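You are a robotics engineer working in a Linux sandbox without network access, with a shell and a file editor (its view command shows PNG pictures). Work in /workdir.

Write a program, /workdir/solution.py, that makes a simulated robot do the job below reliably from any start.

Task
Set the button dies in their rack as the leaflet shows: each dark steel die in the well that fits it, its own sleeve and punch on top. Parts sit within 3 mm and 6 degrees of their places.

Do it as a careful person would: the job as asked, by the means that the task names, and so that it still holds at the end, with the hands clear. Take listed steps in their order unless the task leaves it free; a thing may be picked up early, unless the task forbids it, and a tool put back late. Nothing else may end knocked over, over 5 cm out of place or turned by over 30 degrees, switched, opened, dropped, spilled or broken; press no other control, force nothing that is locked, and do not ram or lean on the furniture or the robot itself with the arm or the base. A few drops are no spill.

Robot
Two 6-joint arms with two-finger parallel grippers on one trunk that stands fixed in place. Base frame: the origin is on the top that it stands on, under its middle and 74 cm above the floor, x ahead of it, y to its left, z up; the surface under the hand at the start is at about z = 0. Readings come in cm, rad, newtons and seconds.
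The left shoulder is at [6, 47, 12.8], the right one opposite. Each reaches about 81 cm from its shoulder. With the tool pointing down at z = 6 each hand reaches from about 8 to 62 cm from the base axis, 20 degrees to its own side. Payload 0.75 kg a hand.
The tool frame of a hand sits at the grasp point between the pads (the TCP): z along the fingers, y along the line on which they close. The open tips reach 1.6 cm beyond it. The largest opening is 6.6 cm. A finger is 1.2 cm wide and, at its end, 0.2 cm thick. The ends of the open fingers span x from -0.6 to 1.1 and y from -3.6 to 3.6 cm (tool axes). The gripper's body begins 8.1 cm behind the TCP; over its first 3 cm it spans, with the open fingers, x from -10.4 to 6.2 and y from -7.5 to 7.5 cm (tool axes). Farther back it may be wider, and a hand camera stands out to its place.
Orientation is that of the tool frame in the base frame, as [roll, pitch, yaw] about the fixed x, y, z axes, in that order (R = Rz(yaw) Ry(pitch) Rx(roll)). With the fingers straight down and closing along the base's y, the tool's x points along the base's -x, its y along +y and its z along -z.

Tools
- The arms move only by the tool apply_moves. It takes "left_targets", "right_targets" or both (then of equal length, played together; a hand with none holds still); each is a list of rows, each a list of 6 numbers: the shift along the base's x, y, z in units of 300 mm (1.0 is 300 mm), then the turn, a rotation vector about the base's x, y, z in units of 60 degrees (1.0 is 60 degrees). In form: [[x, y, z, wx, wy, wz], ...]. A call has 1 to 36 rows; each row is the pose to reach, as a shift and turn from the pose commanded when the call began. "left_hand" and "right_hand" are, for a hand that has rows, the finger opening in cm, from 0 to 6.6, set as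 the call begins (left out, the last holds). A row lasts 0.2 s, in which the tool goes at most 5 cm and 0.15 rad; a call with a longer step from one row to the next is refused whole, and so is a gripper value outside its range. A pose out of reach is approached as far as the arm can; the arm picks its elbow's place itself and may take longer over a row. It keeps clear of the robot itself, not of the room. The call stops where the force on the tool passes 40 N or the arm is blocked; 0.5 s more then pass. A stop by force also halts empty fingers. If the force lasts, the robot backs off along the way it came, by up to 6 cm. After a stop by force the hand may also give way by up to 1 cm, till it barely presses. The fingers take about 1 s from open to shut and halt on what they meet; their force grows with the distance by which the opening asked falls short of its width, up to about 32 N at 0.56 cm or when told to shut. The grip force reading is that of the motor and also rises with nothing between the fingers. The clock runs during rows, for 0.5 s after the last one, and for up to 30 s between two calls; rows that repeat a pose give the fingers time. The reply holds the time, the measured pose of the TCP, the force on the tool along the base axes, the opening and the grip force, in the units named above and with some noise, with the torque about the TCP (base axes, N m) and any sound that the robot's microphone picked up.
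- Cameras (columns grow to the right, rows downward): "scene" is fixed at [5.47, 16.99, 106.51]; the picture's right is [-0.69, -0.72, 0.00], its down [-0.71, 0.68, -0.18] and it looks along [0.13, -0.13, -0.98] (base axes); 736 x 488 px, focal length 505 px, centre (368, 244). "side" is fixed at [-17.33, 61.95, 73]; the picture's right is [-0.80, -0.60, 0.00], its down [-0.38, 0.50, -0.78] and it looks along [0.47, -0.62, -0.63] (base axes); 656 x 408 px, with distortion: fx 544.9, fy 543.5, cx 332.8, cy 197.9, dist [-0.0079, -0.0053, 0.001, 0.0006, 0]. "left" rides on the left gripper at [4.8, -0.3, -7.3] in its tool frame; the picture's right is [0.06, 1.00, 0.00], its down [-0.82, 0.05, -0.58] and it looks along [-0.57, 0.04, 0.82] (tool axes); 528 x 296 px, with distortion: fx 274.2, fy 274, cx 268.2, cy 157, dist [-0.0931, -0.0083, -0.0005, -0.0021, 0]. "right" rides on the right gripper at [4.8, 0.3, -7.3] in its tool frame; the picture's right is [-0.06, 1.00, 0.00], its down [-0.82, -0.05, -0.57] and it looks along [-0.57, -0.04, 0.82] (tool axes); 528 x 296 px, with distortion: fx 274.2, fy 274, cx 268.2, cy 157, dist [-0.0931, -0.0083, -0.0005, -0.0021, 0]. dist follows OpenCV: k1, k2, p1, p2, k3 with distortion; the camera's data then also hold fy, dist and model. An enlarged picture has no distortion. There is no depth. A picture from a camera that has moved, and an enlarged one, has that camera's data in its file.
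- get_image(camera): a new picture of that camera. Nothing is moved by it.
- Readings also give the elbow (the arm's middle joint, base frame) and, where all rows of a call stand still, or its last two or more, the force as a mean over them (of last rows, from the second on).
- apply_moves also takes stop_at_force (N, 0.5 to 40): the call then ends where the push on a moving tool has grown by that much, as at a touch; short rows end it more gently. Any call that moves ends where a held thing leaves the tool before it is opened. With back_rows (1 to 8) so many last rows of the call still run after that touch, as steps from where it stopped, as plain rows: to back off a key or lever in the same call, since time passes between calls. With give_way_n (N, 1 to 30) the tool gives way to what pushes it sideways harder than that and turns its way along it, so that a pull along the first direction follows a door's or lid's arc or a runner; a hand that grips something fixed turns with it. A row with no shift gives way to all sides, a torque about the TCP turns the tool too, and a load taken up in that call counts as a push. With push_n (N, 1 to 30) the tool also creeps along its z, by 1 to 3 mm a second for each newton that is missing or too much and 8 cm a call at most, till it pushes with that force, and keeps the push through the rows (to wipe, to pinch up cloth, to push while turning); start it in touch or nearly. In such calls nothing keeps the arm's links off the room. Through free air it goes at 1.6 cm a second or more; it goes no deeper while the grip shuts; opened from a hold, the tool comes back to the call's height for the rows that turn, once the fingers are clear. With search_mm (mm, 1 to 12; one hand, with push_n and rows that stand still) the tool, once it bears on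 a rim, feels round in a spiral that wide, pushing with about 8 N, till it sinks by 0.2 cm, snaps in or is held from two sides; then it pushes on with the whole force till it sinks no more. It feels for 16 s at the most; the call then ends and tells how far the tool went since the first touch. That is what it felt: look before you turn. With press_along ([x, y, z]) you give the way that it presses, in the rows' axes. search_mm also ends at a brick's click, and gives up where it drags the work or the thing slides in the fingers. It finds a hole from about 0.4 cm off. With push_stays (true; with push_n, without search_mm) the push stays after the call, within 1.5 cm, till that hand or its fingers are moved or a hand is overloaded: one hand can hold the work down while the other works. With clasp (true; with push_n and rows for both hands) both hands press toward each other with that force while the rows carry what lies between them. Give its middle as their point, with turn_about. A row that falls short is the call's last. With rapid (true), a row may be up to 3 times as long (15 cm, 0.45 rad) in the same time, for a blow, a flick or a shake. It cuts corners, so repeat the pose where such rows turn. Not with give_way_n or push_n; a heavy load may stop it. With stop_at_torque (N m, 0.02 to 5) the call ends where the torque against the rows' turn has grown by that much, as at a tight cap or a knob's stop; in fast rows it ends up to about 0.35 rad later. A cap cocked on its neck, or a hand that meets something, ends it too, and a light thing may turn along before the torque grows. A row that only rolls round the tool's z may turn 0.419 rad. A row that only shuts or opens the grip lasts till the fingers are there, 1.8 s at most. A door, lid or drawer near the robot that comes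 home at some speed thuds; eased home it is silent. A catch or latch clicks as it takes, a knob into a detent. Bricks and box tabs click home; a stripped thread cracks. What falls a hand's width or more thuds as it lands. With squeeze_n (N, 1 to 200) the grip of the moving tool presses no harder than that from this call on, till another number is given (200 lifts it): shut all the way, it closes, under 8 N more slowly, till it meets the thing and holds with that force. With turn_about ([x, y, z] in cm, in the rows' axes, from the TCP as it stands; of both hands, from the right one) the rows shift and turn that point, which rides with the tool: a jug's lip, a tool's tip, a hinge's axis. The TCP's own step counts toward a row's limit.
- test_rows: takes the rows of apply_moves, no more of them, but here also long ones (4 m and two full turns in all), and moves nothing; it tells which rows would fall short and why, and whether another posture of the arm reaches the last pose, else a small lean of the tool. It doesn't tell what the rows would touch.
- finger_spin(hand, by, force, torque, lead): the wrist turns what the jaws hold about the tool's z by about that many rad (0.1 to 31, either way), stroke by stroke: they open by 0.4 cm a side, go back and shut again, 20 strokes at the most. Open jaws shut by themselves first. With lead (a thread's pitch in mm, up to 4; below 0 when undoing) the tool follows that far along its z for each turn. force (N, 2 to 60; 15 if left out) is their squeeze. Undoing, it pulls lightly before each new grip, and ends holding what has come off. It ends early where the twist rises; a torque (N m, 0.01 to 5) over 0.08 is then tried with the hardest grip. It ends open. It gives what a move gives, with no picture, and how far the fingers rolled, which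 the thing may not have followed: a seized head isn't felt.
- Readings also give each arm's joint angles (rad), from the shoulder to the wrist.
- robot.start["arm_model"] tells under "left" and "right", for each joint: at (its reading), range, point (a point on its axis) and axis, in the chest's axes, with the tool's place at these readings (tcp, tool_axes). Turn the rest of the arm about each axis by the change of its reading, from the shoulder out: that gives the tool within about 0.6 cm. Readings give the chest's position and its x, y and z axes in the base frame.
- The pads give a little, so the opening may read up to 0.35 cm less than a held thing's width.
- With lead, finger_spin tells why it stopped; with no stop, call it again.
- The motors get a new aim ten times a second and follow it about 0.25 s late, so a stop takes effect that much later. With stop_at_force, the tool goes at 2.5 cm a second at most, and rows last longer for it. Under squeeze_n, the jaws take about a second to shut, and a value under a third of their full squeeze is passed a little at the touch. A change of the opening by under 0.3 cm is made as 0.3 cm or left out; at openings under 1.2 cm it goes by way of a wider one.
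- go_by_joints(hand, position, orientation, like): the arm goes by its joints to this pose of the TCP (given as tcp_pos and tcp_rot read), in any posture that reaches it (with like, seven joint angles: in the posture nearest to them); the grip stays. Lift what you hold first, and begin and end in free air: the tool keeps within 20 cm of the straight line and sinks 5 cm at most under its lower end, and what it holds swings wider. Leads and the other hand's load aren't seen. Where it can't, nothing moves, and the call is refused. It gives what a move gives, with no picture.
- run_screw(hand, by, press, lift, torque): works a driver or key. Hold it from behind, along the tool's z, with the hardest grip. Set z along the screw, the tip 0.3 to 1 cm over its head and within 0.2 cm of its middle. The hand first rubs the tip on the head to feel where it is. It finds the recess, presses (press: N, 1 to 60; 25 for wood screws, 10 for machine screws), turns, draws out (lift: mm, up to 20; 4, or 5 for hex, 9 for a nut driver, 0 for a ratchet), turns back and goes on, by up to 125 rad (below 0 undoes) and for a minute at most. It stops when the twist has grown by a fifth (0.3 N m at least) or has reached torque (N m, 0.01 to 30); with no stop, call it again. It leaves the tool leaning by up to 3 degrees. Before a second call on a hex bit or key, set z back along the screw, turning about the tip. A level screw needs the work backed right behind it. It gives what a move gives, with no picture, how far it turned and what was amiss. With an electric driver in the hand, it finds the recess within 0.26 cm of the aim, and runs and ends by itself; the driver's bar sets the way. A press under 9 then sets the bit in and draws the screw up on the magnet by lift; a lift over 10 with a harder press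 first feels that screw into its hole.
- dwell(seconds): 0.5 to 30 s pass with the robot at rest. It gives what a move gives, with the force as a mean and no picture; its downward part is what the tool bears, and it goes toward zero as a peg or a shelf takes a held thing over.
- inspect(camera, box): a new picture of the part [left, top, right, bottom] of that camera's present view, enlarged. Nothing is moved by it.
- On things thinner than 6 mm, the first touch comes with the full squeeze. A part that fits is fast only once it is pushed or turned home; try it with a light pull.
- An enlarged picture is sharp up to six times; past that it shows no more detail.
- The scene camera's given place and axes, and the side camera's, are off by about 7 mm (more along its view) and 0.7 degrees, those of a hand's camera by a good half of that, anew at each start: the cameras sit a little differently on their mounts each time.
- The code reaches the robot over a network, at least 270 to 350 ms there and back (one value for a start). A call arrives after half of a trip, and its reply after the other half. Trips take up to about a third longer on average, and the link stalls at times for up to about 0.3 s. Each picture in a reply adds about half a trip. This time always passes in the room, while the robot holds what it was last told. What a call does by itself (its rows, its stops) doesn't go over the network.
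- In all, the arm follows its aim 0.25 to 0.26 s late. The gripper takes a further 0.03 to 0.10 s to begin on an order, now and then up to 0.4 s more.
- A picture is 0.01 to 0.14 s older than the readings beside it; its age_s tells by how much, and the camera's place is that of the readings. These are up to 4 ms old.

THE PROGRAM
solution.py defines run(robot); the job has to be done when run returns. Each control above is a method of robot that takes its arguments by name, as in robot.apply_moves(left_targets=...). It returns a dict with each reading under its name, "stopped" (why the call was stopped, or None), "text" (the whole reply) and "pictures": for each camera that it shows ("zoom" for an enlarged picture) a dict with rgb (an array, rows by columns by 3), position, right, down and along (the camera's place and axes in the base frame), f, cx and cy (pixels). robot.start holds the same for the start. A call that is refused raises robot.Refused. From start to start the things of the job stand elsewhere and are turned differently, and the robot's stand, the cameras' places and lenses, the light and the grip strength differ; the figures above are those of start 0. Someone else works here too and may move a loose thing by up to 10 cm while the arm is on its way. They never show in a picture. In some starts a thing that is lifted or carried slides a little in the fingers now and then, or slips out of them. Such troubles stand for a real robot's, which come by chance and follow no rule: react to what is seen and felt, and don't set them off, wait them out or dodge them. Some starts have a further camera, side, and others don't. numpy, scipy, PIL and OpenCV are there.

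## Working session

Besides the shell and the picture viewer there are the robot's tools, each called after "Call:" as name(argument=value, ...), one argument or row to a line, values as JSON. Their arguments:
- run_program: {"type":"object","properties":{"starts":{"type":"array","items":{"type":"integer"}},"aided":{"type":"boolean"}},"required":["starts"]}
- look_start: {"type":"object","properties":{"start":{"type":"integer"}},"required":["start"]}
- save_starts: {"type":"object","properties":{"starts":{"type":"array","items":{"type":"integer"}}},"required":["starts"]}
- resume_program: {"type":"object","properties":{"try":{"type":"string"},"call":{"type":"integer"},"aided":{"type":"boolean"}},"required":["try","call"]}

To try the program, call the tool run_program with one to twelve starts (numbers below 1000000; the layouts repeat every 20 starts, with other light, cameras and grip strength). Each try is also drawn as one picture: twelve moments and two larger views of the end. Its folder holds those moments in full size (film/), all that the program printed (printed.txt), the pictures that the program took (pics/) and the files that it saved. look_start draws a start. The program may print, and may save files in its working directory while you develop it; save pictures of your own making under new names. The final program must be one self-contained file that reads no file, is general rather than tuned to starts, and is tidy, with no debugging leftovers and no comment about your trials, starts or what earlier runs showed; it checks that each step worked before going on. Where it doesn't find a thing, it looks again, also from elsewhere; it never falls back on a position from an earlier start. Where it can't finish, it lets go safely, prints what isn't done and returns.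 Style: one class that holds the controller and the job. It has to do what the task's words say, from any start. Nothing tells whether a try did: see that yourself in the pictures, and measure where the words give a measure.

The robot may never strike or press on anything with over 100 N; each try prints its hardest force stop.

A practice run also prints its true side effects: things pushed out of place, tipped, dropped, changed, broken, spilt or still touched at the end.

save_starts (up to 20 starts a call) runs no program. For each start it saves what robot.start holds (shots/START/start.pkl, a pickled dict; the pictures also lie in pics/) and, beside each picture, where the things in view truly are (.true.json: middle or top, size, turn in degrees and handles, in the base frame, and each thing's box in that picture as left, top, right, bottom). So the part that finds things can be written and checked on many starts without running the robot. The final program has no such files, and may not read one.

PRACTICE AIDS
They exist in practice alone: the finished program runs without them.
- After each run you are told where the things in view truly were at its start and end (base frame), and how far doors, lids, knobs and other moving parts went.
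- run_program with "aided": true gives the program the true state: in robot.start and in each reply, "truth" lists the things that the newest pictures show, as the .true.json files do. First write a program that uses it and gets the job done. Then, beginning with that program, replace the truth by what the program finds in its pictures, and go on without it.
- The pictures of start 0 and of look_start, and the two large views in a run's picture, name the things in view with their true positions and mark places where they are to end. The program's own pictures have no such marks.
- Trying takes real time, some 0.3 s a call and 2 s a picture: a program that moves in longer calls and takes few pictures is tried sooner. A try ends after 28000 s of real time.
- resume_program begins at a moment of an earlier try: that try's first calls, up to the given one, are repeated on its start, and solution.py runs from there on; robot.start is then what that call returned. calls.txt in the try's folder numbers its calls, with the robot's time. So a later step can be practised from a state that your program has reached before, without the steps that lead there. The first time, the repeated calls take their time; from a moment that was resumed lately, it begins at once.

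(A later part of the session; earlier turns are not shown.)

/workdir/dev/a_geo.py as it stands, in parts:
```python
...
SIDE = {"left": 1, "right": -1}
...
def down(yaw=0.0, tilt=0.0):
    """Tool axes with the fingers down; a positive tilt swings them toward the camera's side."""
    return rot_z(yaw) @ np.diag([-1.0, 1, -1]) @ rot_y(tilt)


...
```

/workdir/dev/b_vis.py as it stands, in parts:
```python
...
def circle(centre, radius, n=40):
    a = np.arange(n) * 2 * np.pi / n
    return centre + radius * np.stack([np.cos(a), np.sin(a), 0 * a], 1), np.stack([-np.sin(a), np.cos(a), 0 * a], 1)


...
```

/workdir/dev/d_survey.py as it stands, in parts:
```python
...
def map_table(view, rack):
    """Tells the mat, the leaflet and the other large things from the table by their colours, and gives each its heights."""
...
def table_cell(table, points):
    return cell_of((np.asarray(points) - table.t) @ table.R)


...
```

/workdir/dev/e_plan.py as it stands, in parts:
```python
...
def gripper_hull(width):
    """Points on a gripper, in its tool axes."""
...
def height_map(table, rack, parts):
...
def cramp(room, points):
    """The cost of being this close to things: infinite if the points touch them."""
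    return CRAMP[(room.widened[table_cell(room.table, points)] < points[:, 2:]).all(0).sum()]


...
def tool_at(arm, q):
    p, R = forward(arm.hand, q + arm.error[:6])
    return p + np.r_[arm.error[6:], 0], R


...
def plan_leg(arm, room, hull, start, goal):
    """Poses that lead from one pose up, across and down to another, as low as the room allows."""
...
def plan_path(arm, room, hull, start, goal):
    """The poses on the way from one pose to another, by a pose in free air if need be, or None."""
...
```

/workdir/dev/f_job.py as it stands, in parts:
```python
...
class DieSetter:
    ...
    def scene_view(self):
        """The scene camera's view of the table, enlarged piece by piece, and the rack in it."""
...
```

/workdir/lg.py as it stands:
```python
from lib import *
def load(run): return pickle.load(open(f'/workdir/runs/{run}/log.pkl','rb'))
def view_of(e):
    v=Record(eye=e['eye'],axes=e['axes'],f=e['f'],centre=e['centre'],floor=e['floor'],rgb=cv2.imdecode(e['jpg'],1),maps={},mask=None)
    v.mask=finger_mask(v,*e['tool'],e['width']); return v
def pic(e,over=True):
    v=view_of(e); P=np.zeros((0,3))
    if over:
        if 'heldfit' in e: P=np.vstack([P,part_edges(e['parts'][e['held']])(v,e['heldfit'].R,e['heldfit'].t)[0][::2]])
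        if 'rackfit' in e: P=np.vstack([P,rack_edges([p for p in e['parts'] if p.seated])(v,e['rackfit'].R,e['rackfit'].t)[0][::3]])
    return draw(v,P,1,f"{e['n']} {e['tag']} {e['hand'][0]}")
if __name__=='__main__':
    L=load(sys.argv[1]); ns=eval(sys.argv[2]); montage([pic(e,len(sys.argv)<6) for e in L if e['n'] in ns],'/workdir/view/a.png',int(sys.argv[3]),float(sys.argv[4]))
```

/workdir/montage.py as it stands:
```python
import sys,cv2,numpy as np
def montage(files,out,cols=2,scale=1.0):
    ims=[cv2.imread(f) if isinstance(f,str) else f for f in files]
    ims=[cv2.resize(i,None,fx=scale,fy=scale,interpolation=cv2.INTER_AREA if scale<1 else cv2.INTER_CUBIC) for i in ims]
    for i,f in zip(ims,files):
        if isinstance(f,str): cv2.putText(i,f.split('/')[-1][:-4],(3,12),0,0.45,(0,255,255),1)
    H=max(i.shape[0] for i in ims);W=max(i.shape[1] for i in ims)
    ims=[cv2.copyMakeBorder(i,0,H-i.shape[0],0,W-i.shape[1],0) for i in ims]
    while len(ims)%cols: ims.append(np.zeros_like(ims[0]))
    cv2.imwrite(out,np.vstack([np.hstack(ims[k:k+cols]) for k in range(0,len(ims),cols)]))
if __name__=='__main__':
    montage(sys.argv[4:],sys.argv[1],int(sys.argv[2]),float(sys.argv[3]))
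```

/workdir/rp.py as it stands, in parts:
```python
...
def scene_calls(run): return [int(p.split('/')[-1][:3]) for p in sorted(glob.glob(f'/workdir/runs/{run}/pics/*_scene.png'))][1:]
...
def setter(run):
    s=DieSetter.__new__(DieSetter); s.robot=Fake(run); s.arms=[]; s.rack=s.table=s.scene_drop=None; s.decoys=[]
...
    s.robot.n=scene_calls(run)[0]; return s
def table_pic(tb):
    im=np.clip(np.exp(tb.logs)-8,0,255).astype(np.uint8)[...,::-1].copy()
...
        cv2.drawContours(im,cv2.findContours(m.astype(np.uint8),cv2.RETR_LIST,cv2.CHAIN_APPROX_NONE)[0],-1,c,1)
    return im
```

```bash
cd /workdir; sed -n 330,520p dev/f_job.py; cat dev/g_run.py dev/y_debug.py dev/z_drop.py dev/z_hide.py
```

```text
        axis = fit.R[:, 2] @ R
        axis *= np.sign(axis @ grasp.grip.R[:, 2])
        clamped = unit(axis * ([0, 1, 0] if by_ends(grasp.grip) else [1, 0, 1]))
        if np.linalg.norm((fit.t - part.t)[:2]) > 1.2 or np.linalg.norm(axis - clamped) > 0.2:
            return self.note(part, fit)
        p = fit.t - R @ grasp.grip.t
        self.go(arm, p - 2.8 * R[:, 2], R, within=0.3)
        self.go(arm, p, R, step=0.8, within=0.2)
        self.set_fingers(arm, 0)
        if not -0.35 < self.width(arm) - grip_width(part, grasp.grip) < 0.2:
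            self.set_fingers(arm, grasp.width)
            self.draw_back(arm)
            part.sure = False
            raise RuntimeError("the fingers didn't close on it")
        p = self.tool(arm)[0]
        part.handled, arm.part, arm.grip = True, part, Record(R=frame_about(clamped), t=(fit.t - p) @ R * [1, 0, 1])
        self.go(arm, p + Z * 1.5 - (HOVER - 1.5) * R[:, 2], R)

    def make_room(self, part):
        """Moves the nearest loose part away from one that can't be reached."""
        loose = [other for other in self.standing(part) if not other.seated and np.linalg.norm(other.t - part.t) < 7]
        loose = [other for other in loose if plan_grasp(self.arms, self.room(other), self.rack, other)]
        if not loose:
            part.sure, part.tries = False, part.tries + 2
            raise RuntimeError("no hand can get at it")
        self.take(min(loose, key=lambda other: np.linalg.norm(other.t - part.t)))

    def let_go(self, arm, pose, spare):
        part, arm.part = arm.part, None
        part.R, part.t, part.sure = pose.R, pose.t, False
        self.set_fingers(arm, min(grip_width(part, arm.grip) + 2 * spare, OPEN))
        self.draw_back(arm)

    def put_down(self, arm):
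        """Stands the held part, or lays it, where it can be taken up better."""
        part, plan = arm.part, None
        for _ in range(3):
            p, R = self.tool(arm)
            axis = arm.grip.R[:, 2]
            self.sight_held(arm, self.look(arm, p + R @ arm.grip.t, 3.4))
            if plan and np.linalg.norm(arm.grip.R[:, 2] - axis) < 0.08:
                break
            plan = plan_set_down(arm, self.arms, self.room(part), self.rack)
            if plan is None:
                raise RuntimeError("there is no place to put it")
            self.travel(arm, plan.p + 2.5 * Z, plan.R)
        height = plan.after.t[2] - drop_to_rest(part, plan.after.R) + drop_to_rest(part, plan.R @ arm.grip.R)
        p = np.r_[plan.after.t[:2], height] - plan.R @ arm.grip.t
        self.go(arm, p + 0.8 * Z, plan.R, within=0.2)
        self.go(arm, p, plan.R, step=0.3)
        self.let_go(arm, plan.after, 0.8)
        part.sure, part.misses = True, 0

    def set_free(self, arm):
        """Lowers the held part onto whatever lies under it, and lets go."""
        (p, R), room = self.tool(arm), self.room(arm.part)
        points = np.vstack([gripper_hull(OPEN), part_hull(arm.part, arm.grip)]) @ R.T + p
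        p = p - Z * max((points[:, 2] - room.widened[table_cell(room.table, points)][:, 1]).min(), 0)
        self.go(arm, p, R)
        self.let_go(arm, Record(R=R @ arm.grip.R, t=p + R @ arm.grip.t), 0.8)

    def run_up(self, arm, p, R, trust):
        """Brings the tool finely to a pose; trust is how much of its miss goes into the sag. Tells the miss."""
        q = joints(arm, p, R)
        self.send(arm, [q - arm.sag + LAG * np.sign(RUN_UP) - share * RUN_UP for share in (1, 1, 1, 0.66, 0.33, 0)])
        arm.sag = arm.sag + trust * (self.angles(arm) - q)
        return self.tool(arm)[0] - p

    def sight_seat(self, arm, reach=0.5, others=()):
        """The rack as the hand's camera has it, and the held part's foot from the rim of its seat."""
        part = arm.part
        view = self.look(arm, seat_of(self.rack, part, RIM[part.kind] + 0.8), 4.6 + reach)
        self.sight_held(arm, view, others)
        rack = self.sight_rack(arm, view, reach)
        return rack, foot_of(part, part) - seat_of(rack, part, RIM[part.kind])

    def aim(self, arm, rack):
        """Brings the held part's foot close over its seat and into line with it."""
        part, runs = arm.part, 0
        for looks in range(5):
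            if not can_seat(arm, self.rack, part, arm.grip):
                break
            shift = seat_of(rack, part, RIM[part.kind]) - seat_of(self.rack, part, RIM[part.kind])
            for _ in range(5):
                runs += 1
                p, R = seat_pose(arm, self.rack, part, arm.grip, GAP + 0.6 * (runs == 1))
                miss = self.run_up(arm, p + shift, R, max(1 / runs, 0.4))
                if runs > 1 and np.linalg.norm(miss[:2]) < 0.05 + 0.005 * runs and abs(miss[2]) < 0.25:
                    break
            rack, off = self.sight_seat(arm)
            if np.linalg.norm(off[:2]) < 0.08 + 0.02 * looks and tilt_of(rack.R.T @ part.R) < 0.05:
                return off[2]
        raise RuntimeError("it doesn't come into line with its seat")

    def sink(self, arm, by):
        """Lowers the tool straight, keeping the lead that its joints have."""
        p, R = self.tool(arm)
        lead = inverse(arm.hand, *arm.command) - joints(arm, p, R)
        self.send(arm, [joints(arm, *pose) + lead for pose in straight((p, R), (p - by * Z, R), 0.35)])

    def seat(self, arm):
        """Puts the held part into its seat, and lets go only once it is seen to be in."""
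        part = arm.part
        part.misses += 1
        self.travel(arm, *seat_pose(arm, self.rack, part, arm.grip, 2.2))
        rack, _ = self.sight_seat(arm, 1.5)
        self.correct(arm, rack)
        self.sink(arm, self.aim(arm, self.rack) + PLUNGE[part.kind])
        rack, off = self.sight_seat(arm, 0.5, self.beside(part, seat_of(self.rack, part)))
        if off[2] > -0.45 or tilt_of(rack.R.T @ part.R) > 0.07:
            raise RuntimeError("it caught on the rim")
        self.let_go(arm, Record(R=np.eye(3), t=seat_of(self.rack, part)), 0.6)
        self.check_seat(arm, part)

    def check_seat(self, arm, part):
        """Looks whether a part that was let go has sunk into its seat or sticks over it."""
        seat = seat_of(self.rack, part)
        view, edges = self.look(arm, seat, 5.5), part_edges(part, self.beside(part, seat))
        view = aligned(view, self.sight_rack(arm, view, 0.5), self.rack)
        home = locate(view, edges, np.eye(3), seat, np.repeat([0.06, 0.012], 3), 0, 1, 3)
        stuck = locate(view, edges, np.eye(3), seat + 0.7 * Z, [0.2, 0.2, 0.4, 0.15, 0.15, 0.15], 1.0, 2, 4.5)
        fit = stuck if stuck.score > home.score + 0.15 else home
        if fit.score > SEEN[part.kind]:
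            self.note(part, fit)
        if not part.seated:
            part.sure = False
            raise RuntimeError("it isn't down in its seat")

    # The job.

    def next_part(self):
        """The dies come first, then the sleeves, then the punches; of one kind, those nearest to the arm at work."""
        given_up = {part.size for part in self.parts if part.tries >= TRIES and not part.seated}
        todo = [part for part in self.parts if not part.seated and part.size not in given_up]
        side = sum(SIDE[arm.hand] for arm in self.arms if not arm.parked)
        return min(todo, default=None, key=lambda part: (
            KINDS.index(part.kind), part.t is not None, -part.tries, 0 if part.t is None else -side * part.t[1]))

    def step(self, part):
        """Does the next thing that this part needs."""
        arm = next((arm for arm in self.arms if arm.part), None)
        if arm is None:
            if self.rack is None or not self.rack.sure:
                self.survey()
            elif part.t is None:
                self.search(part)
            elif not part.sure:
                self.examine(part)
            else:
                self.take(part)
        elif arm.part is part and self.rack.sure and part.misses < 3 and can_seat(arm, self.rack, part, arm.grip):
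            self.seat(arm)
        else:
            self.put_down(arm)

    def attempt(self, action, *arguments):
        """Runs a step; if it goes wrong, says so and lifts the hand at work clear."""
        try:
            return action(*arguments)
        except (RuntimeError, self.robot.Refused) as trouble:
            print(f"{self.reading['time_s']:.0f} s: {trouble}")
        for arm in self.arms:
            p, R = self.tool(arm)
            if self.table and cramp(self.room(arm.part), (gripper_hull(self.width(arm)) + 2 * Z) @ R.T + p):
                with suppress(RuntimeError, self.robot.Refused):
                    self.draw_back(arm, 2.5)

    def set_parts(self):
        while part := self.next_part():
            part.tries += 1
            self.attempt(self.step, part)
        for arm, release in product(self.arms, (self.put_down, self.set_free)):
            if arm.part:
                self.attempt(release, arm)

    def check_rack(self):
        """Marks for a close look the top part of each well that the scene camera doesn't show in its seat."""
        view = self.survey(())
        for part in {part.size: part for part in self.seated()}.values():
            part.seated = part.sure = self.shows(view, part, 0.4)

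    def work(self):
        self.set_parts()
        self.attempt(self.check_rack)
        self.set_parts()
        for arm in self.arms:
            self.attempt(self.park, arm)
        left = [name_of(part) for part in self.parts if not part.seated]
        print("Not in the rack: " + ", ".join(left) if left else "All dies, sleeves and punches are in the rack.")


def run(robot):
    DieSetter(robot).work()


import pickle, time, traceback, copy
np.set_printoptions(precision=2, suppress=True, linewidth=220)
def tname(p): return SIZES[p.size]+{'die':' button die','sleeve':' die sleeve','punch':' die punch'}[p.kind]
class Spy:
    def __init__(s, robot): s.r=robot; s.start=robot.start; s.Refused=robot.Refused; s.truth={}; s.n=0; s.note(robot.start)
    def note(s, r):
        for t in r.get('truth') or []: s.truth[t['name']]=t
    def __getattr__(s, k):
        def f(**a):
            s.n+=1; r=getattr(s.r,k)(**a); s.note(r); s.last=r
            if r.get('stopped'): s.owner.say('  STOPPED',k,r['stopped'])
            return r
        return f
class Debug(DieSetter):
    def __init__(s, robot):
        s.log=[]; s.out=open('trace.txt','w'); s.t0=time.time(); s.moves=[]; super().__init__(Spy(robot)); s.robot.owner=s
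    def say(s,*a): print(f"{s.robot.n:4d} {s.reading['time_s']:6.1f}",*a,file=s.out,flush=True)
    def T(s,p):
        t=s.robot.truth.get(tname(p)); return f"true{np.array(t['centre'])}/{t['tilt']}" if t else ''
    def look(s, arm, point, size):
        v=super().look(arm,point,size); import sys
        s.log.append(dict(tag=sys._getframe(1).f_code.co_name,n=s.robot.n,hand=arm.hand,jpg=cv2.imencode('.png',v.rgb)[1],eye=v.eye,axes=v.axes,f=v.f,centre=v.centre,floor=v.floor,tool=s.tool(arm),width=s.width(arm),
            rack=copy.deepcopy(s.rack),parts=copy.deepcopy(s.parts),held=arm.part and s.parts.index(arm.part) if False else next((i for i,p in enumerate(s.parts) if p is arm.part),None),grip=copy.deepcopy(arm.grip),point=point,truth=dict(s.robot.truth)))
        return v
    def send(s,arm,commands,width=None):
        import sys
        e=dict(tag=sys._getframe(2).f_code.co_name,by=sys._getframe(1).f_code.co_name,n=s.robot.n,hand=arm.hand,q0=s.angles(arm),c0=inverse(arm.hand,*arm.command),cmd=np.array(commands),held=arm.part and (arm.part.kind,arm.part.size),sag=arm.sag.copy())
        super().send(arm,commands,width); e['q1']=s.angles(arm); e['F']=s.reading[arm.hand+'_force']; s.moves.append(e)
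    def step(s, part):
        s.say('STEP',name_of(part),part.tries,part.t,None if part.t is None else round(np.degrees(tilt_of(part.R))),s.T(part),'real %.0f'%(time.time()-s.t0)); s.cur=part
        try: super().step(part)
        except Exception as e: s.say('  !!',repr(e),s.T(part)); raise
    def travel(s,arm,p,R,width=None):
        super().travel(arm,p,R,width); s.say('  travel',arm.hand[0],p,'err',s.tool(arm)[0]-p,'tilt %.0f'%np.degrees(np.arccos(-R[2,2].clip(-1,1))))
    def set_fingers(s,arm,w):
        super().set_fingers(arm,w); s.say('  fingers %.1f'%w,s.width(arm),s.reading[arm.hand+'_grip_force'],s.tool(arm)[0])
    def correct(s,arm,fit):
        super().correct(arm,fit); s.say('  correct',arm.hand[0],'s%.2f'%fit.score,fit.t-s.rack.t,np.degrees(turn_of(fit.R@s.rack.R.T)),np.degrees(arm.error[:6]),arm.error[6:])
    def sight_held(s,arm,view,others=()):
        f=super().sight_held(arm,view,others); s.log[-1]['heldfit']=f; s.hs='held s%.2f %s sl%.1f'%(f.score,arm.grip.t,np.degrees(slant_of(arm.grip)))
        if s.log[-1]['tag']!='sight_seat': s.say('  ',s.hs,s.T(arm.part))
        return f
    def sight_rack(s,arm,view,reach):
        f=super().sight_rack(arm,view,reach); s.log[-1]['rackfit']=f; return f
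    def sight_seat(s,arm,reach=0.5,others=()):
        rack,off=super().sight_seat(arm,reach,others); s.log[-1]['off']=off; s.log[-1]['inside']=bool(others)
        s.say('  off',off,'tilt %.1f'%np.degrees(tilt_of(rack.R.T@arm.part.R)),'rack s%.2f'%rack.score,s.hs,s.T(arm.part)); return rack,off
    def run_up(s,arm,p,R,trust):
        m=super().run_up(arm,p,R,trust); s.say('    run',m); return m
    def sink(s,arm,by):
        p=s.tool(arm)[0]; super().sink(arm,by); s.say('  sink %.2f'%by,s.tool(arm)[0]-p+Z*by,s.reading[arm.hand+'_force'])
    def note(s,part,fit):
        super().note(part,fit); s.say('  note',name_of(part),'s%.2f'%fit.score,fit.t,'%.0f'%np.degrees(tilt_of(fit.R)),fit.t-seat_of(s.rack,part) if part.seated else '','SEATED' if part.seated else '',s.T(part))
    def survey(s,bars=(0.48,0.36)):
        v=super().survey(bars); s.say('  survey',len(bars),s.rack.t,'missing',[name_of(p) for p in s.parts if p.t is None],'seated',len(s.seated())); return v
    def recognise(s,arm,part):
        p,f=super().recognise(arm,part); s.log[-1]['found']=(p.kind,p.size,f); s.say('  recognise',name_of(p),'s%.2f e%.1f'%(f.score,f.evidence),f.t,'%.0f'%np.degrees(tilt_of(f.R)),s.T(p)); return p,f
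_locate=locate
def run(robot):
    s=Debug(robot)
    try: s.work()
    finally:
        pickle.dump(s.log,open('log.pkl','wb')); pickle.dump(s.moves,open('moves.pkl','wb')); print('calls',s.robot.n,'looks',len(s.log),'real %.0f cpu %.0f'%(time.time()-s.t0,time.process_time()))


class Debug(Debug):
    """Opens the fingers in mid-carry now and then, to exercise the recovery."""
    rng=None; drops=0
    def follow(s,arm,poses,width=None):
        import sys
        if s.rng is None: s.rng=np.random.default_rng(int(abs(s.robot.start['left_tcp_pos'][0]*1e4+s.robot.start['pictures']['scene']['position'][1]*1e3)))
        f=sys._getframe(2).f_code.co_name,sys._getframe(3).f_code.co_name
        if arm.part and f==('travel','seat') and s.drops<2 and s.rng.random()<0.04+0.3*(arm.part.kind!="die"):
            k=max(1,int(len(poses)*s.rng.uniform(.3,1.05))); super().follow(arm,poses[:k],width); s.drops+=1
            s.say('  INJECT',name_of(arm.part),s.tool(arm)[0]-s.rack.t); part,arm.part=arm.part,None
            s.set_fingers(arm,min(s.width(arm)+.8,OPEN)); s.robot.dwell(seconds=1); s.draw_back(arm,2); arm.part=part; s.set_fingers(arm,0); raise RuntimeError('injected but still held')
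        super().follow(arm,poses,width)


class Debug(Debug):
    """Blots one part out of the scene camera's view, to exercise the search with the hands' cameras."""
    blot=None
    def scene_view(s):
        view,rack=super().scene_view()
        if s.blot is None:
            r=np.random.default_rng(int(abs(s.robot.start['pictures']['scene']['position'][0]*1e3))); T=s.robot.truth
            c=np.array(T['die rack']['centre']) if 'die rack' in T else rack.t
            names=[tname(p) for p in s.parts if tname(p) in T and np.linalg.norm((np.array(T[tname(p)]['centre'])-c)[:2]/[10,20])>1.1]
            n=names[r.integers(len(names))]; s.blot=np.array(T[n]['centre'])+(rack.t-c)*[1,1,0]; s.say('  HIDE',n,s.blot)
        u,v=project(view,s.blot).astype(int); k=int(3.3*view.f/np.linalg.norm(view.eye-s.blot)); view.rgb[max(v-k,0):v+k,max(u-k,0):u+k]=(42,44,58)
        return view,rack
```

```bash
cd /workdir; cat dev/d_survey.py; cat rp.py ed.py
```

```text
# The ways in which a part can rest on the table, and the further ones when it has fallen into the rack.
ANY_WAY, ASKEW = ([rot_z(a) @ rot_y(tilt) for tilt, n in tilts for a in np.arange(n) * 2 * np.pi / n]
                  for tilts in (((0, 1), (np.pi, 1), (0.5, 8), (1.45, 18)), ((0.25, 6), (0.75, 14), (1.05, 16), (1.85, 18), (2.3, 14))))
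# The top view: a grid in the rack's axes.
CELL = 0.2
GRID = np.stack(np.meshgrid(np.arange(-35, 35, CELL), np.arange(-63, 63, CELL), indexing="ij"), -1)


def disc(across):
    return cv2.getStructuringElement(cv2.MORPH_ELLIPSE, (int(across / CELL) | 1,) * 2)


def cell_of(points):
    cells = np.clip(np.round((points[..., :2] - GRID[0, 0]) / CELL).astype(int), 0, np.array(GRID.shape[:2]) - 1)
    return cells[..., 0], cells[..., 1]


def top_view(view, rack, z):
    """The picture's log colours on the grid at a height, and where it has them."""
    view = shrunk(view, rack.t, 7)
    points = GRID @ rack.R[:, :2].T + rack.t + Z * (z - rack.t[2])
    uv = project(view, points).astype(np.float32)
    rgb = cv2.remap(view.rgb.astype(np.float32), uv, None, cv2.INTER_LINEAR, borderMode=cv2.BORDER_REPLICATE)
    return np.log(rgb + 8), in_sight(view, points) & rgb.any(-1)


def hue(logs):
    return np.stack([logs[..., 0] - logs[..., 1], logs[..., 1] - logs[..., 2]], -1)


def largest(mask, counted=True):
    """The connected piece of a mask that has the most cells that count."""
    labels = cv2.connectedComponents(mask.astype(np.uint8))[1]
    return mask & (labels == np.bincount(labels[mask & counted], minlength=1).argmax())


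def opened(mask, across):
    return cv2.morphologyEx(mask.astype(np.uint8), cv2.MORPH_OPEN, disc(across)) > 0


def closed(mask, across):
    return cv2.morphologyEx(mask.astype(np.uint8), cv2.MORPH_CLOSE, disc(across)) > 0


def grown(mask, by):
    return cv2.dilate(mask.astype(np.uint8), disc(2 * by)) > 0


def find_rack(view, seated):
    """Searches the table for the rack, turned any way."""
    middle, edges, guesses = np.array([32, 0, RACK_TOP]), rack_edges(seated), []
    small = shrunk(view, middle, 3.5)
    for yaw in np.arange(48) * np.pi / 24:
        points, tangents = edges(small, rot_z(yaw), middle)
        shifts, scores = best_shifts([small], points[::3], tangents[::3], 24, 1.0, 2)
        guesses += [(score, yaw, on_plane(view, project(view, middle + shift), RACK_TOP)) for shift, score in zip(shifts, scores)]
    fits = [locate(cut(view, t, 20), edges, rot_z(yaw), t, [1, 1, 1, 0.012, 0.012, 0.08], 1.5, 2, 4.5)
            for _, yaw, t in sorted(guesses, key=lambda g: -g[0])[:10]]
    return max(fits, key=lambda fit: fit.score)


def foot_line(paper):
    """The ends of the straight edge that the paper turns to the rack, in the rack's axes."""
    angles, reach = np.arange(0, 2 * np.pi, 0.01), np.arange(6, 50, CELL / 2)
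    rays = np.stack([np.cos(angles), np.sin(angles)], 1)[:, None] * reach[:, None]
    hit = paper[cell_of(rays)]
    points = rays[np.arange(len(rays)), hit.argmax(1)][hit.any(1)]
    if len(points) < 40:
        return None
    near = max((np.abs((points - a) @ unit(b - a)[::-1].dot([[1, 0], [0, -1]])) < 0.25 for a, b in zip(points, np.roll(points, 30, 0))), key=sum)
    middle = points[near].mean(0)
    along = np.linalg.svd(points[near] - middle, full_matrices=False)[2][0]
    return middle + np.outer(np.percentile((points[near] - middle) @ along, [0, 100]), along)


def map_table(view, rack):
    """Tells the mat, the leaflet and the other large things from the table by their colours, and gives each its heights."""
    on_rack = (np.abs(GRID) < [4.8, 15]).all(-1)
    logs, shown = top_view(view, rack, MAT_TOP)
    mat_hue = np.median(hue(logs)[grown(on_rack, 5) & ~grown(on_rack, 2)], 0)
    like_mat = np.linalg.norm(hue(logs) - mat_hue, axis=2) < 0.25
    mat = opened(closed(largest(opened(like_mat & shown, 1.0)), 3), 4)
    box = cv2.boxPoints(cv2.minAreaRect(np.argwhere(mat)[:, ::-1].astype(np.float32)))
    mat = cv2.fillConvexPoly(np.zeros(mat.shape, np.uint8), np.round(box).astype(np.int32), 1) > 0
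    logs, shown = top_view(view, rack, 0)
    table = np.median(logs[grown(mat, 8) & ~grown(mat, 2) & shown], 0)
    tint, light = hue(logs) - hue(table), (logs - table).mean(2)
    paper = (tint[..., 1] < -0.1) & (np.abs(tint[..., 0] + 0.08) < 0.15) & (light > -0.8) & ~mat & shown
    paper = largest(opened(closed(paper, 0.6), 1.2), light > 0)
    foot, leaflet = foot_line(paper), np.zeros(mat.shape, np.float32)
    if foot is not None:
        along = unit(foot[1] - foot[0])
        behind = (GRID - foot[0]) @ unit(foot[0] - along * (foot[0] @ along))
        paper = closed(paper, 8) & (behind > 0.3)
        abreast = np.abs((GRID - foot.mean(0)) @ along) < np.linalg.norm(foot[1] - foot[0]) / 2 + 0.5
        leaflet += np.clip(behind / np.tan(LEAFLET_LEAN), 0, 28) * abreast
    clutter = (np.linalg.norm(tint, axis=2) > 0.22) & ~grown(mat, 1.0) & (shown | ~like_mat)
    clutter = opened(closed(clutter, 1.0), 6) & ~grown(paper, 1)
    return Record(R=rack.R, t=rack.t, logs=logs, shown=shown, mat=mat, leaflet=leaflet, clutter=clutter, colour=table, mat_hue=mat_hue,
                  open=~paper & ~clutter & (GRID @ rack.R[0, :2] + rack.t[0] > 8))


def table_cell(table, points):
    return cell_of((np.asarray(points) - table.t) @ table.R)


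def matched(view, table):
    """Another camera's view in the colours of the one that mapped the table."""
    logs, shown = top_view(view, table, 0)
    shared = shown & table.shown & table.open
    gain = np.exp(np.median((table.logs - logs)[shared], 0)) if shared.sum() > 200 else 1
    return changed(view, rgb=np.clip((view.rgb + 8.0) * gain - 8, 1, 255).astype(np.uint8))


def behind_leaflet(table, eye, point):
    ray = point + np.outer(np.arange(0, 40, 0.5), unit(eye - point))
    return (table.leaflet[table_cell(table, ray)] > ray[:, 2]).any()


def floor_under(table, rack, point):
    if near_rack(rack, point, 0):
        return RACK_TOP
    return MAT_TOP * any(table.mat[table_cell(table, point + 0.5 * circle(0, 1, 8)[0])])


def brass_share(view, table, part, R, t):
    """How much of a part's place in the picture has the colour of brass."""
    points = part_outline(part, (view.eye - t) @ R)[0] @ R.T * 0.9 + t
    u, v = np.round(project(view, points[in_sight(view, points)])).astype(int).T
    return np.mean(hue(np.log(view.rgb[v, u] + 8.0))[:, 1] - hue(table.colour)[1] > 0.45) if len(u) else 0.0


def close_up(view, place, density, lift=0.0):
    """What a view shows around a place, fine and rough and each also unshaded; lift is how far things there lie over the floor."""
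    fine = shrunk(cut(view, place, 5.5), place, density)
    rough = shrunk(fine, place, 9)
    return Record(place=place, lift=lift, fine=[fine, unshaded(fine)], rough=[rough, unshaded(rough)])


def fit_part(spot, table, rack, part, others, upright=False, polish=0):
    """The pose in which a part best explains a close-up."""
    poses = ANY_WAY[:1] if upright else ANY_WAY + ASKEW * bool(near_rack(rack, spot.place, 0.5))
    edges, view = part_edges(part, others), spot.fine[0]

    def grounded(R, t):
        return on_plane(view, project(view, t), floor_under(table, rack, t) + spot.lift + drop_to_rest(part, R))

    def settle(R, t):
        prior = (R, grounded(R, t), np.diag(np.array([2, 2, 0.5] + [0.01 if stands(R) else 0.3] * 3) ** -2.0))
        fit = refine(spot.fine, edges, *prior[:2], prior, (3, 2, 1.5))
        fit = refine([view], edges, fit.R, fit.t, prior, (1, 1))
        brass = brass_share(view, table, part, fit.R, fit.t)
        possible = (brass > 0.15 if part.kind == "sleeve" else brass < 0.25) and not behind_leaflet(table, view.eye, fit.t)
        fit.score, length = support(view, edges, fit) if possible else (0, 0)
        fit.evidence = (fit.score + 0.7 * support(spot.fine[1], edges, fit)[0] - 0.45) * length * (1 + stands(R) * (0.1 + 0.3 * R[2, 2]))
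        return fit
    guesses = []
    for R in (R for R in poses if part.kind != "sleeve" or R[2, 2] > -0.5):
        t = grounded(R, spot.place)
        points, tangents = edges(spot.rough[0], R, t)
        if len(points) >= 8:
            guesses += [(score + stands(R), R, t + shift) for shift, score in zip(*best_shifts(spot.rough, points, tangents, 2.4, 0.8, 2))]
    fits = [Record(R=np.eye(3), t=spot.place, score=0.0, evidence=0.0)]
    fits += [settle(R, t) for _, R, t in sorted(guesses, key=lambda g: -g[0])[:14]]
    for _ in range(polish):
        for fit in sorted(fits, key=lambda fit: -fit.evidence)[:2]:
            fits += [settle(levelled(fit.R), fit.t + by * axis) for axis in view.axes[:2] for by in (-0.6, -0.3, 0.3, 0.6)]
            fits += [settle(turn(by * axis) @ fit.R, fit.t) for axis in frame_about(fit.R[:, 2]).T[:2] for by in (-0.25, 0.25)]
    return max(fits, key=lambda fit: fit.evidence)


def outline_on_grid(view, table, points, z):
    """The cells at a height that these points' hull covers in the view."""
    cells = np.stack(table_cell(table, on_plane(view, project(view, points), z))[::-1], 1)
    return cv2.fillConvexPoly(np.zeros(GRID.shape[:2], np.uint8), cv2.convexHull(cells.astype(np.int32)), 1) > 0


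def find_spots(view, table, rack, known):
    """Places where something small and not yet known stands out from what lies beside it, the plainest first."""
    logs, shown = top_view(view, table, 2.5)
    features = np.dstack([2 * hue(logs), 0.6 * logs.mean(2)])
    beside = median_filter(features[:, ::3], (1, 25, 1), mode="nearest").repeat(3, 1)[:, :GRID.shape[1]]
    bodies = [np.vstack([circle(foot + Z * z, r)[0] for z in (0, high)]) for foot, r, high in ROBOT]
    bodies += [np.vstack([circle(Z * z, RADIUS[p.size] + 0.5)[0] for z in (-1.7, 1.7)]) @ p.R.T + p.t for p in known]
    bodies += [1.05 * RACK_EDGES[0] @ rack.R.T + rack.t]
    usable = shown & table.open & ~np.any([outline_on_grid(view, table, points, 2.5) for points in bodies], 0)
    odd = np.min([np.linalg.norm(features - beside, axis=2), 2 * np.linalg.norm(hue(logs) - table.mat_hue, axis=2) - 0.2,
                  3 * np.linalg.norm(hue(logs) - hue(table.colour), axis=2) + np.maximum((logs - table.colour).mean(2), 0)], 0)
    odd = (np.clip(odd, 0, 0.6) * usable).astype(np.float32)
    odd = cv2.GaussianBlur(cv2.morphologyEx(cv2.blur(odd, (3, 3)), cv2.MORPH_OPEN, disc(1.2)), (0, 0), 0.9 / CELL)
    peaks = np.argwhere((odd == cv2.dilate(odd, disc(4.4))) & (odd > 0.06))
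    return [table.t + table.R @ np.r_[GRID[i, j], 2.5 - RACK_TOP] for i, j in sorted(peaks, key=lambda p: -odd[p[0], p[1]])]


def identify(view, table, rack, parts, decoys, bars, on_rack):
    """Gives a pose to those parts without one that the view shows: first to standing dies and sleeves, then to any that
    pass the bars in turn. Decoys are places known to hold none; on_rack adds the rack's top to the search."""
    view = without_rack(view, rack, [part for part in parts if part.seated])
    for upright, least in [(True, 0.6)] + [(False, bar) for bar in bars]:
        known = [part for part in parts if part.t is not None]
        wanted = [part for part in parts if part.t is None and not (upright and part.kind == "punch")]
        spots = [spot for spot in find_spots(view, table, rack, known) if away(spot, decoys)][:len(parts) - len(known) + 3]
        if on_rack and not upright:
            spots += list(lattice([-3.9, 0, 3.9], np.linspace(-14, 14, 8), [1.5]) @ rack.R.T + rack.t)
        if not wanted or not spots:
            continue
        spots, loose = [close_up(view, spot, 18) for spot in spots], [part for part in known if not part.seated]
        fits = [[fit_part(spot, table, rack, part, loose, upright) for spot in spots] for part in wanted]
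        gain = np.array([[fit.evidence * (fit.score > least and away(fit.t, decoys)) for fit in row] for row in fits])
        for i, j in sorted(zip(*linear_sum_assignment(gain, maximize=True)), key=lambda pair: -gain[pair]):
            part, fit = wanted[i], fits[i][j]
            if gain[i, j] > 0.8 * gain[:, j].max() > 0 and away(fit.t, [other.t for other in loose]):
                part.R, part.t = levelled(fit.R), fit.t
                part.sure = tilt_of(fit.R) < 0.1 and fit.score > 0.55 and not near_rack(rack, fit.t, 0.5)
                loose.append(part)
from lg import *
import json,glob,copy
def picture(path):
    d=json.load(open(path[:-4]+'.json')); d['rgb']=cv2.imread(path)[...,::-1].copy(); return d
def scene_calls(run): return [int(p.split('/')[-1][:3]) for p in sorted(glob.glob(f'/workdir/runs/{run}/pics/*_scene.png'))][1:]
class Fake:
    Refused=KeyError
    def __init__(s,run): s.run=run; s.n=0
    def get_image(s,camera): return {'pictures':{'scene':picture(f'/workdir/runs/{s.run}/pics/{s.n:03d}_scene.png')}}
    def inspect(s,camera,box):
        s.n=min(k for k in (int(p.split('/')[-1][:3]) for p in glob.glob(f'/workdir/runs/{s.run}/pics/*_zoom.png')) if k>s.n); return {'pictures':{'zoom':picture(f'/workdir/runs/{s.run}/pics/{s.n:03d}_zoom.png')}}
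def setter(run):
    s=DieSetter.__new__(DieSetter); s.robot=Fake(run); s.arms=[]; s.rack=s.table=s.scene_drop=None; s.decoys=[]
    s.parts=[Record(kind=k,size=i,R=None,t=None,sure=False,seated=False,tries=0,misses=0,searches=0,handled=False) for k in KINDS for i in range(5)]
    s.robot.n=scene_calls(run)[0]; return s
def table_pic(tb):
    im=np.clip(np.exp(tb.logs)-8,0,255).astype(np.uint8)[...,::-1].copy()
    for m,c in ((tb.mat,(0,255,0)),(tb.clutter,(0,0,255)),(tb.open&tb.shown,(255,255,0)),(tb.leaflet>0,(255,0,255))):
        cv2.drawContours(im,cv2.findContours(m.astype(np.uint8),cv2.RETR_LIST,cv2.CHAIN_APPROX_NONE)[0],-1,c,1)
    return im
def sub(f,a,b,n=1):
    s=open(f).read(); assert s.count(a)>=1,(f,a); assert n==0 or s.count(a)==n,(f,a,s.count(a)); open(f,'w').write(s.replace(a,b))
def between(f,a,b,new):
    s=open(f).read(); i=s.index(a); j=s.index(b,i) if b else len(s); open(f,'w').write(s[:i]+new+s[j:])
A,B,C,D,E,F,G=['/workdir/dev/'+n for n in('a_geo.py','b_vis.py','c_parts.py','d_survey.py','e_plan.py','f_job.py','y_debug.py')]
```

```bash
cd /workdir; grep -n -B14 -A6 -m1 "no clear way" runs/022_start145/trace.txt | cut -c1-230; echo ------; grep -n -B10 -A6 -m1 "fell short" runs/022_start135/trace.txt | cut -c1-230; cat lg.py lib.py | head -50
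```

```text
304- 463  884.4 STEP large punch 2 [46.87 33.77  1.68] 89 true[47.5 32.2  1.8]/90 real 1454
305- 465  894.1   travel r [ 22 -61  27] err [ 0.07 -0.5  -0.14] tilt 0
306- 466  899.1   travel l [47.14 33.32  8.17] err [0.15 0.21 0.41] tilt 17
307- 467  899.1   recognise large punch s0.71 e6.9 [46.96 33.54  1.86] 90 true[47.5 32.2  1.8]/90
308- 467  899.1   note large punch s0.71 [46.96 33.54  1.86] 90   true[47.5 32.2  1.8]/90
309- 467  899.1 STEP large punch 3 [46.96 33.54  1.86] 90 true[47.5 32.2  1.8]/90 real 1468
310- 468  908.2   travel l [47.08 38.17  5.06] err [-0.21  0.1  -0.26] tilt 55
311- 473  914.3   fingers 0.0 3.6 33.3 [46.89 34.99  2.75]
312- 474  915.7 STEP large punch 4 [46.96 33.54  1.86] 90 true[47.6 34.4  4.6]/90 real 1484
313- 475  915.7    held s0.76 [-0.09  0.02  1.62] sl35.3 true[47.6 34.4  4.7]/90
314- 476  926.1   travel l [24.35  1.27  6.47] err [ 0.06 -0.4   0.69] tilt 35
315- 477  926.1    held s0.67 [-0.14 -0.01  1.68] sl35.1 true[25.5 -0.1  5.5]/2
316- 480  931.2   fingers 5.3 5.31 0.0 [24.51  1.14  4.3 ]
317- 481  932.9 STEP large punch 5 [25.1   1.69  2.6 ] 0 true[25.5  0.1  2.6]/0 real 1507
318: 481  932.9   !! RuntimeError('there is no clear way for the hand') true[25.5  0.1  2.6]/0
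319- 482  935.0 STEP large punch 6 [25.1   1.69  2.6 ] 0 true[25.5  0.1  2.6]/0 real 1509
320- 482  935.0   !! RuntimeError('there is no clear way for the hand') true[25.5  0.1  2.6]/0
321- 483  937.1 STEP large punch 7 [25.1   1.69  2.6 ] 0 true[25.5  0.1  2.6]/0 real 1511
322- 483  937.1   !! RuntimeError('there is no clear way for the hand') true[25.5  0.1  2.6]/0
323- 484  939.4 STEP large punch 8 [25.1   1.69  2.6 ] 0 true[25.5  0.1  2.6]/0 real 1515
324- 484  939.4   !! RuntimeError('there is no clear way for the hand') true[25.5  0.1  2.6]/0
------
586- 784 1839.8     run [-0.03  0.01 -0.09]
587- 785 1839.8   off [ 0.03 -0.08  0.62] tilt 0.7 rack s0.83 held s0.88 [0.35 0.01 1.8 ] sl-0.8 true[35.7  3.8  9.1]/0
588- 786 1842.4   sink 1.82 [-0.03  0.07  0.22] [0.9, -1.1, -0.5]
589- 787 1842.4   off [-0.01 -0.01 -0.94] tilt 0.9 rack s0.82 held s0.95 [0.34 0.01 1.79] sl-0.7 true[35.7  3.9  7.4]/0
590- 788 1844.3   fingers 4.9 4.91 0.1 [37.48  4.55  9.03]
591- 790 1845.9   note large punch s0.80 [37.49  4.84  7.07] 0 [ 0.   -0.01  0.02] SEATED true[35.7  3.9  7.1]/0
592- 790 1845.9 STEP small punch 1 [45.08  4.12  2.69] 0 true[43.2  3.2  2.6]/0 real 2929
593- 791 1852.9   travel l [44.74  4.21  8.44] err [ 0.18 -0.03  0.46] tilt 0
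594- 798 1861.3   fingers 0.0 2.57 22.3 [44.81  4.05  4.45]
595- 799 1862.8 STEP small punch 2 [45.08  4.12  2.69] 0 true[43.3  2.8  6.5]/2 real 2946
596: 801 1866.3   !! RuntimeError('the arm fell short') true[43.5  2.6  8.6]/2
597- 801 1866.3 STEP small punch 3 [45.08  4.12  2.69] 0 true[43.5  2.6  8.6]/2 real 2950
598- 801 1866.3   !! RuntimeError('there is no clear way for the hand') true[43.5  2.6  8.6]/2
599- 801 1866.3 STEP small punch 4 [45.08  4.12  2.69] 0 true[43.5  2.6  8.6]/2 real 2952
600- 801 1866.3   !! RuntimeError('there is no clear way for the hand') true[43.5  2.6  8.6]/2
601- 801 1866.3 STEP small punch 5 [45.08  4.12  2.69] 0 true[43.5  2.6  8.6]/2 real 2953
602- 802 1866.3    held s0.78 [0.11 0.01 1.94] sl0.5 true[43.5  2.6  8.6]/2
from lib import *
def load(run): return pickle.load(open(f'/workdir/runs/{run}/log.pkl','rb'))
def view_of(e):
    v=Record(eye=e['eye'],axes=e['axes'],f=e['f'],centre=e['centre'],floor=e['floor'],rgb=cv2.imdecode(e['jpg'],1),maps={},mask=None)
    v.mask=finger_mask(v,*e['tool'],e['width']); return v
def pic(e,over=True):
    v=view_of(e); P=np.zeros((0,3))
    if over:
        if 'heldfit' in e: P=np.vstack([P,part_edges(e['parts'][e['held']])(v,e['heldfit'].R,e['heldfit'].t)[0][::2]])
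        if 'rackfit' in e: P=np.vstack([P,rack_edges([p for p in e['parts'] if p.seated])(v,e['rackfit'].R,e['rackfit'].t)[0][::3]])
    return draw(v,P,1,f"{e['n']} {e['tag']} {e['hand'][0]}")
if __name__=='__main__':
    L=load(sys.argv[1]); ns=eval(sys.argv[2]); montage([pic(e,len(sys.argv)<6) for e in L if e['n'] in ns],'/workdir/view/a.png',int(sys.argv[3]),float(sys.argv[4]))
import pickle,glob,time,sys
for _f in sorted(glob.glob('/workdir/dev/[a-w]_*.py')): exec(compile(open(_f).read(),_f,'exec'))
from montage import montage
np.set_printoptions(precision=2,suppress=True,linewidth=200)
def tname(k,i): return SIZES[i]+{'die':' button die','sleeve':' die sleeve','punch':' die punch'}[k]
NAMES={tname(k,i):(k,i) for k in KINDS for i in range(5)}
def surveys():
    return {int(d.split('start')[1][:2]):d for d in sorted(glob.glob('/workdir/runs/01[23]_start*/survey.pkl'))}
def draw(view,P,scale=1,txt='',crop=None,col=(0,255,0),gain=1):
    im=cv2.resize(np.clip(view.rgb[...,::-1]*gain,0,255).astype(np.uint8),None,fx=scale,fy=scale,interpolation=cv2.INTER_CUBIC)
    uv=(project(view,P)+.5)*scale-.5
    for u,v in uv: cv2.circle(im,(int(round(u*4)),int(round(v*4))),3,col,-1,shift=2)
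    if crop:
        c=np.round((uv.max(0)+uv.min(0))/2).astype(int)+crop; im=cv2.copyMakeBorder(im,crop,crop,crop,crop,0); c=np.clip(c,crop,np.array(im.shape[1::-1])-crop); im=im[c[1]-crop:c[1]+crop,c[0]-crop:c[0]+crop].copy()
    cv2.putText(im,txt,(3,14),0,.45,(0,255,255),1); return im

def mosaic(T):
    return make_view({**T[0],'rgb':np.hstack([np.vstack([T[0]['rgb'],T[1]['rgb']]),np.vstack([T[2]['rgb'],T[3]['rgb']])])})

def rack_truth(T):
    if 'die rack' in T: return np.array(T['die rack']['centre'])+Z*1.1
    return np.r_[np.round(np.array(T['small t-shirt']['centre'][:2])+[-3.8,48]),3.4]
```

```bash
cd /workdir; python3 - <<'E'
import pickle,numpy as np
np.set_printoptions(precision=2,suppress=True,linewidth=200)
from lib import *
for run,n0 in (('022_start145',470),('022_start135',790)):
    m=pickle.load(open(f'runs/{run}/moves.pkl','rb'))
    for e in m:
        if e['n']>=n0 and e['n']<n0+16: print(e['n'],e['tag'],e['by'],e['hand'],e['q0'],'->',e['cmd'][-1],e['q1'],len(e['cmd']))
    print()
st=pickle.load(open('shots/200/start.pkl','rb')) 
print([ (j['range']) for j in st['arm_model']['left']['joints']] if 'joints' in st['arm_model']['left'] else st['arm_model']['left'])
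E
```

```text
470 follow follow left [-0.13  0.51  1.8   1.    1.26 -2.25] -> [-0.07  0.54  1.82  1.04  1.18 -2.28] [-0.08  0.55  1.81  1.05  1.2  -2.27] 4
471 follow follow left [-0.08  0.55  1.81  1.05  1.2  -2.27] -> [-0.07  0.51  1.83  1.03  1.17 -2.27] [-0.07  0.54  1.83  1.05  1.19 -2.27] 1
472 set_fingers set_fingers left [-0.07  0.54  1.83  1.05  1.19 -2.27] -> [-0.07  0.51  1.83  1.03  1.17 -2.27] [-0.07  0.54  1.83  1.04  1.19 -2.27] 2
473 follow follow left [-0.07  0.54  1.83  1.04  1.19 -2.27] -> [-0.12  0.45  1.79  0.98  1.25 -2.22] [-0.12  0.48  1.8   0.99  1.26 -2.22] 3
475 follow follow left [-0.12  0.48  1.8   0.99  1.26 -2.22] -> [ 1.42  0.72  1.12 -0.59  1.5  -1.09] [ 1.41  0.72  1.1  -0.57  1.51 -1.11] 25
477 follow follow left [ 1.41  0.72  1.1  -0.57  1.51 -1.11] -> [ 1.42  0.75  1.15 -0.61  1.48 -1.06] [ 1.41  0.75  1.13 -0.58  1.48 -1.08] 2
478 follow follow left [ 1.41  0.75  1.13 -0.58  1.48 -1.08] -> [ 1.42  0.76  1.15 -0.61  1.46 -1.04] [ 1.41  0.76  1.14 -0.58  1.47 -1.07] 4
479 set_fingers set_fingers left [ 1.41  0.76  1.14 -0.58  1.47 -1.07] -> [ 1.42  0.76  1.15 -0.61  1.46 -1.04] [ 1.41  0.76  1.14 -0.59  1.47 -1.07] 2
480 follow follow left [ 1.41  0.76  1.14 -0.59  1.47 -1.07] -> [ 1.46  0.74  1.03 -0.6   1.59 -1.08] [ 1.46  0.76  1.02 -0.58  1.59 -1.1 ] 4
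481 follow follow left [ 1.46  0.76  1.02 -0.58  1.59 -1.1 ] -> [ 1.49  0.77  0.94 -0.6   1.67 -1.1 ] [ 1.48  0.77  0.93 -0.58  1.67 -1.11] 3
482 follow follow left [ 1.48  0.77  0.93 -0.58  1.67 -1.11] -> [ 1.51  0.79  0.83 -0.61  1.75 -1.13] [ 1.5   0.79  0.82 -0.58  1.76 -1.14] 3
483 follow follow left [ 1.5   0.79  0.82 -0.58  1.76 -1.14] -> [ 1.54  0.83  0.69 -0.62  1.85 -1.16] [ 1.53  0.84  0.66 -0.6   1.86 -1.18] 3
484 follow follow left [ 1.53  0.84  0.66 -0.6   1.86 -1.18] -> [ 1.56  0.92  0.44 -0.65  1.99 -1.24] [ 1.55  0.97  0.35 -0.64  2.03 -1.28] 3
485 follow follow left [ 1.55  0.97  0.35 -0.64  2.03 -1.28] -> [ 1.58  0.95  0.27 -0.69  2.1  -1.3 ] [ 1.55  1.01  0.26 -0.66  2.06 -1.31] 3

790 follow follow left [ 0.95  0.62  0.97  0.07  1.54 -0.62] -> [ 0.85  0.89  0.62  0.05  1.61 -2.56] [ 0.84  0.96  0.47  0.07  1.73 -2.55] 28
792 follow follow left [ 0.84  0.96  0.47  0.07  1.73 -2.55] -> [ 0.85  0.81  0.84  0.04  1.45 -2.56] [ 0.84  0.88  0.74  0.06  1.54 -2.57] 2
793 follow follow left [ 0.84  0.88  0.74  0.06  1.54 -2.57] -> [ 0.86  0.82  0.78  0.05  1.48 -2.55] [ 0.85  0.88  0.69  0.06  1.57 -2.55] 2
794 follow follow left [ 0.85  0.88  0.69  0.06  1.57 -2.55] -> [ 0.86  0.84  0.88  0.05  1.39 -2.56] [ 0.85  0.88  0.8   0.07  1.47 -2.56] 4
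795 follow follow left [ 0.85  0.88  0.8   0.07  1.47 -2.56] -> [ 0.86  0.85  0.84  0.04  1.41 -2.55] [ 0.85  0.88  0.76  0.06  1.49 -2.56] 1
796 follow follow left [ 0.85  0.88  0.76  0.06  1.49 -2.56] -> [ 0.85  0.85  0.84  0.05  1.4  -2.55] [ 0.85  0.89  0.76  0.06  1.48 -2.56] 1
797 set_fingers set_fingers left [ 0.85  0.89  0.76  0.06  1.48 -2.56] -> [ 0.85  0.85  0.84  0.05  1.4  -2.55] [ 0.85  0.89  0.75  0.06  1.48 -2.55] 2
798 follow follow left [ 0.85  0.89  0.75  0.06  1.48 -2.55] -> [ 0.85  0.87  0.66  0.05  1.56 -2.55] [ 0.85  0.92  0.57  0.07  1.64 -2.56] 4

{'at': [0.89605, 0.22323, 0.0, 1.28002, 0.0, 1.65405, 0.89064], 'range': [[-3.05433, 3.05433], [-1.81514, 1.22173], [0.0, 0.0], [0.03491, 3.10669], [-3.05433, 3.05433], [-1.8326, 2.19911], [-3.05433, 3.05433]], 'point': [[6.0, 47.0, -4.8], [6.0, 47.0, 0.0], [6.0, 47.0, 0.0], [13.78, 37.28, 27.94], [26.24, 21.69, 29.29], [32.48, 13.9, 29.96], [32.37, 14.03, 19.49]], 'axis': [[0.0, 0.0, -1.0], [0.7809, 0.6247, 0.0], [0.0, 0.0, 0.0], [0.7809, 0.6247, 0.0], [-0.6232, 0.7791, -0.0673], [0.7809, 0.6247, 0.0], [0.0099, -0.0123, 0.9999]], 'slides': [False, False, False, False, False, False, False], 'tcp': [32.28, 14.15, 9.99], 'tool_axes': [[-0.9999, 0.0046, 0.0092], [0.0047, 0.9999, 0.0123], [-0.0091, 0.0123, -0.9999]]}
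```

```bash
cd /workdir; cat > t27.py <<'E'
from rp import *
run=sys.argv[1]; n=int(sys.argv[2])
s=setter(run); sc=[k for k in scene_calls(run) if k<=n]
s.robot.n=sc[0]; view,s.rack=s.scene_view()
if len(sc)>1: s.robot.n=sc[-1]; view,s.rack=s.scene_view()
s.table=map_table(view,s.rack)
L=load(run); e=[e for e in L if e['n']<=n][-1]; s.parts=e['parts']
m=[x for x in pickle.load(open(f'runs/{run}/moves.pkl','rb')) if x['n']<n][-1]
arm=Record(hand=m['hand'],error=np.zeros(8))
# arm error from the last look
held=s.parts[e['held']] if e['held'] is not None else None
room=height_map(s.table,s.rack,[p for p in s.parts if p.t is not None and p is not held])
start=tool_at(arm,m['q1']); print(start[0],m['q1'])
hull=gripper_hull(5.3); P=hull@start[1].T+start[0]
for dz in (0,2,5,10,15):
    Q=P+Z*dz; h=room.widened[table_cell(room.table,Q)]; bad=h[:,0]>Q[:,2]; print(dz,cramp(room,Q),Q[bad][:3],h[bad][:3,0])
goal=np.array([22, 61 * SIDE[arm.hand], 27]), down(0.7 * SIDE[arm.hand])
print(plan_leg(arm,room,hull,start,goal).cost, plan_path(arm,room,hull,start,goal) is None)
im=table_pic(s.table); 
for i,j in zip(*table_cell(room.table,P)): cv2.circle(im,(int(j),int(i)),1,(0,255,255),-1)
cv2.imwrite('view/a.png',np.vstack([im,cv2.applyColorMap((room.heights*8).clip(0,255).astype(np.uint8),cv2.COLORMAP_JET)]))
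E
python3 t27.py 022_start145 481
```

```text
[22.72 -1.82  7.92] [ 1.46  0.76  1.02 -0.58  1.59 -1.1 ]
0 1 [] []
2 1 [] []
5 1 [] []
10 1 [] []
15 1 [] []
3.86 False
```

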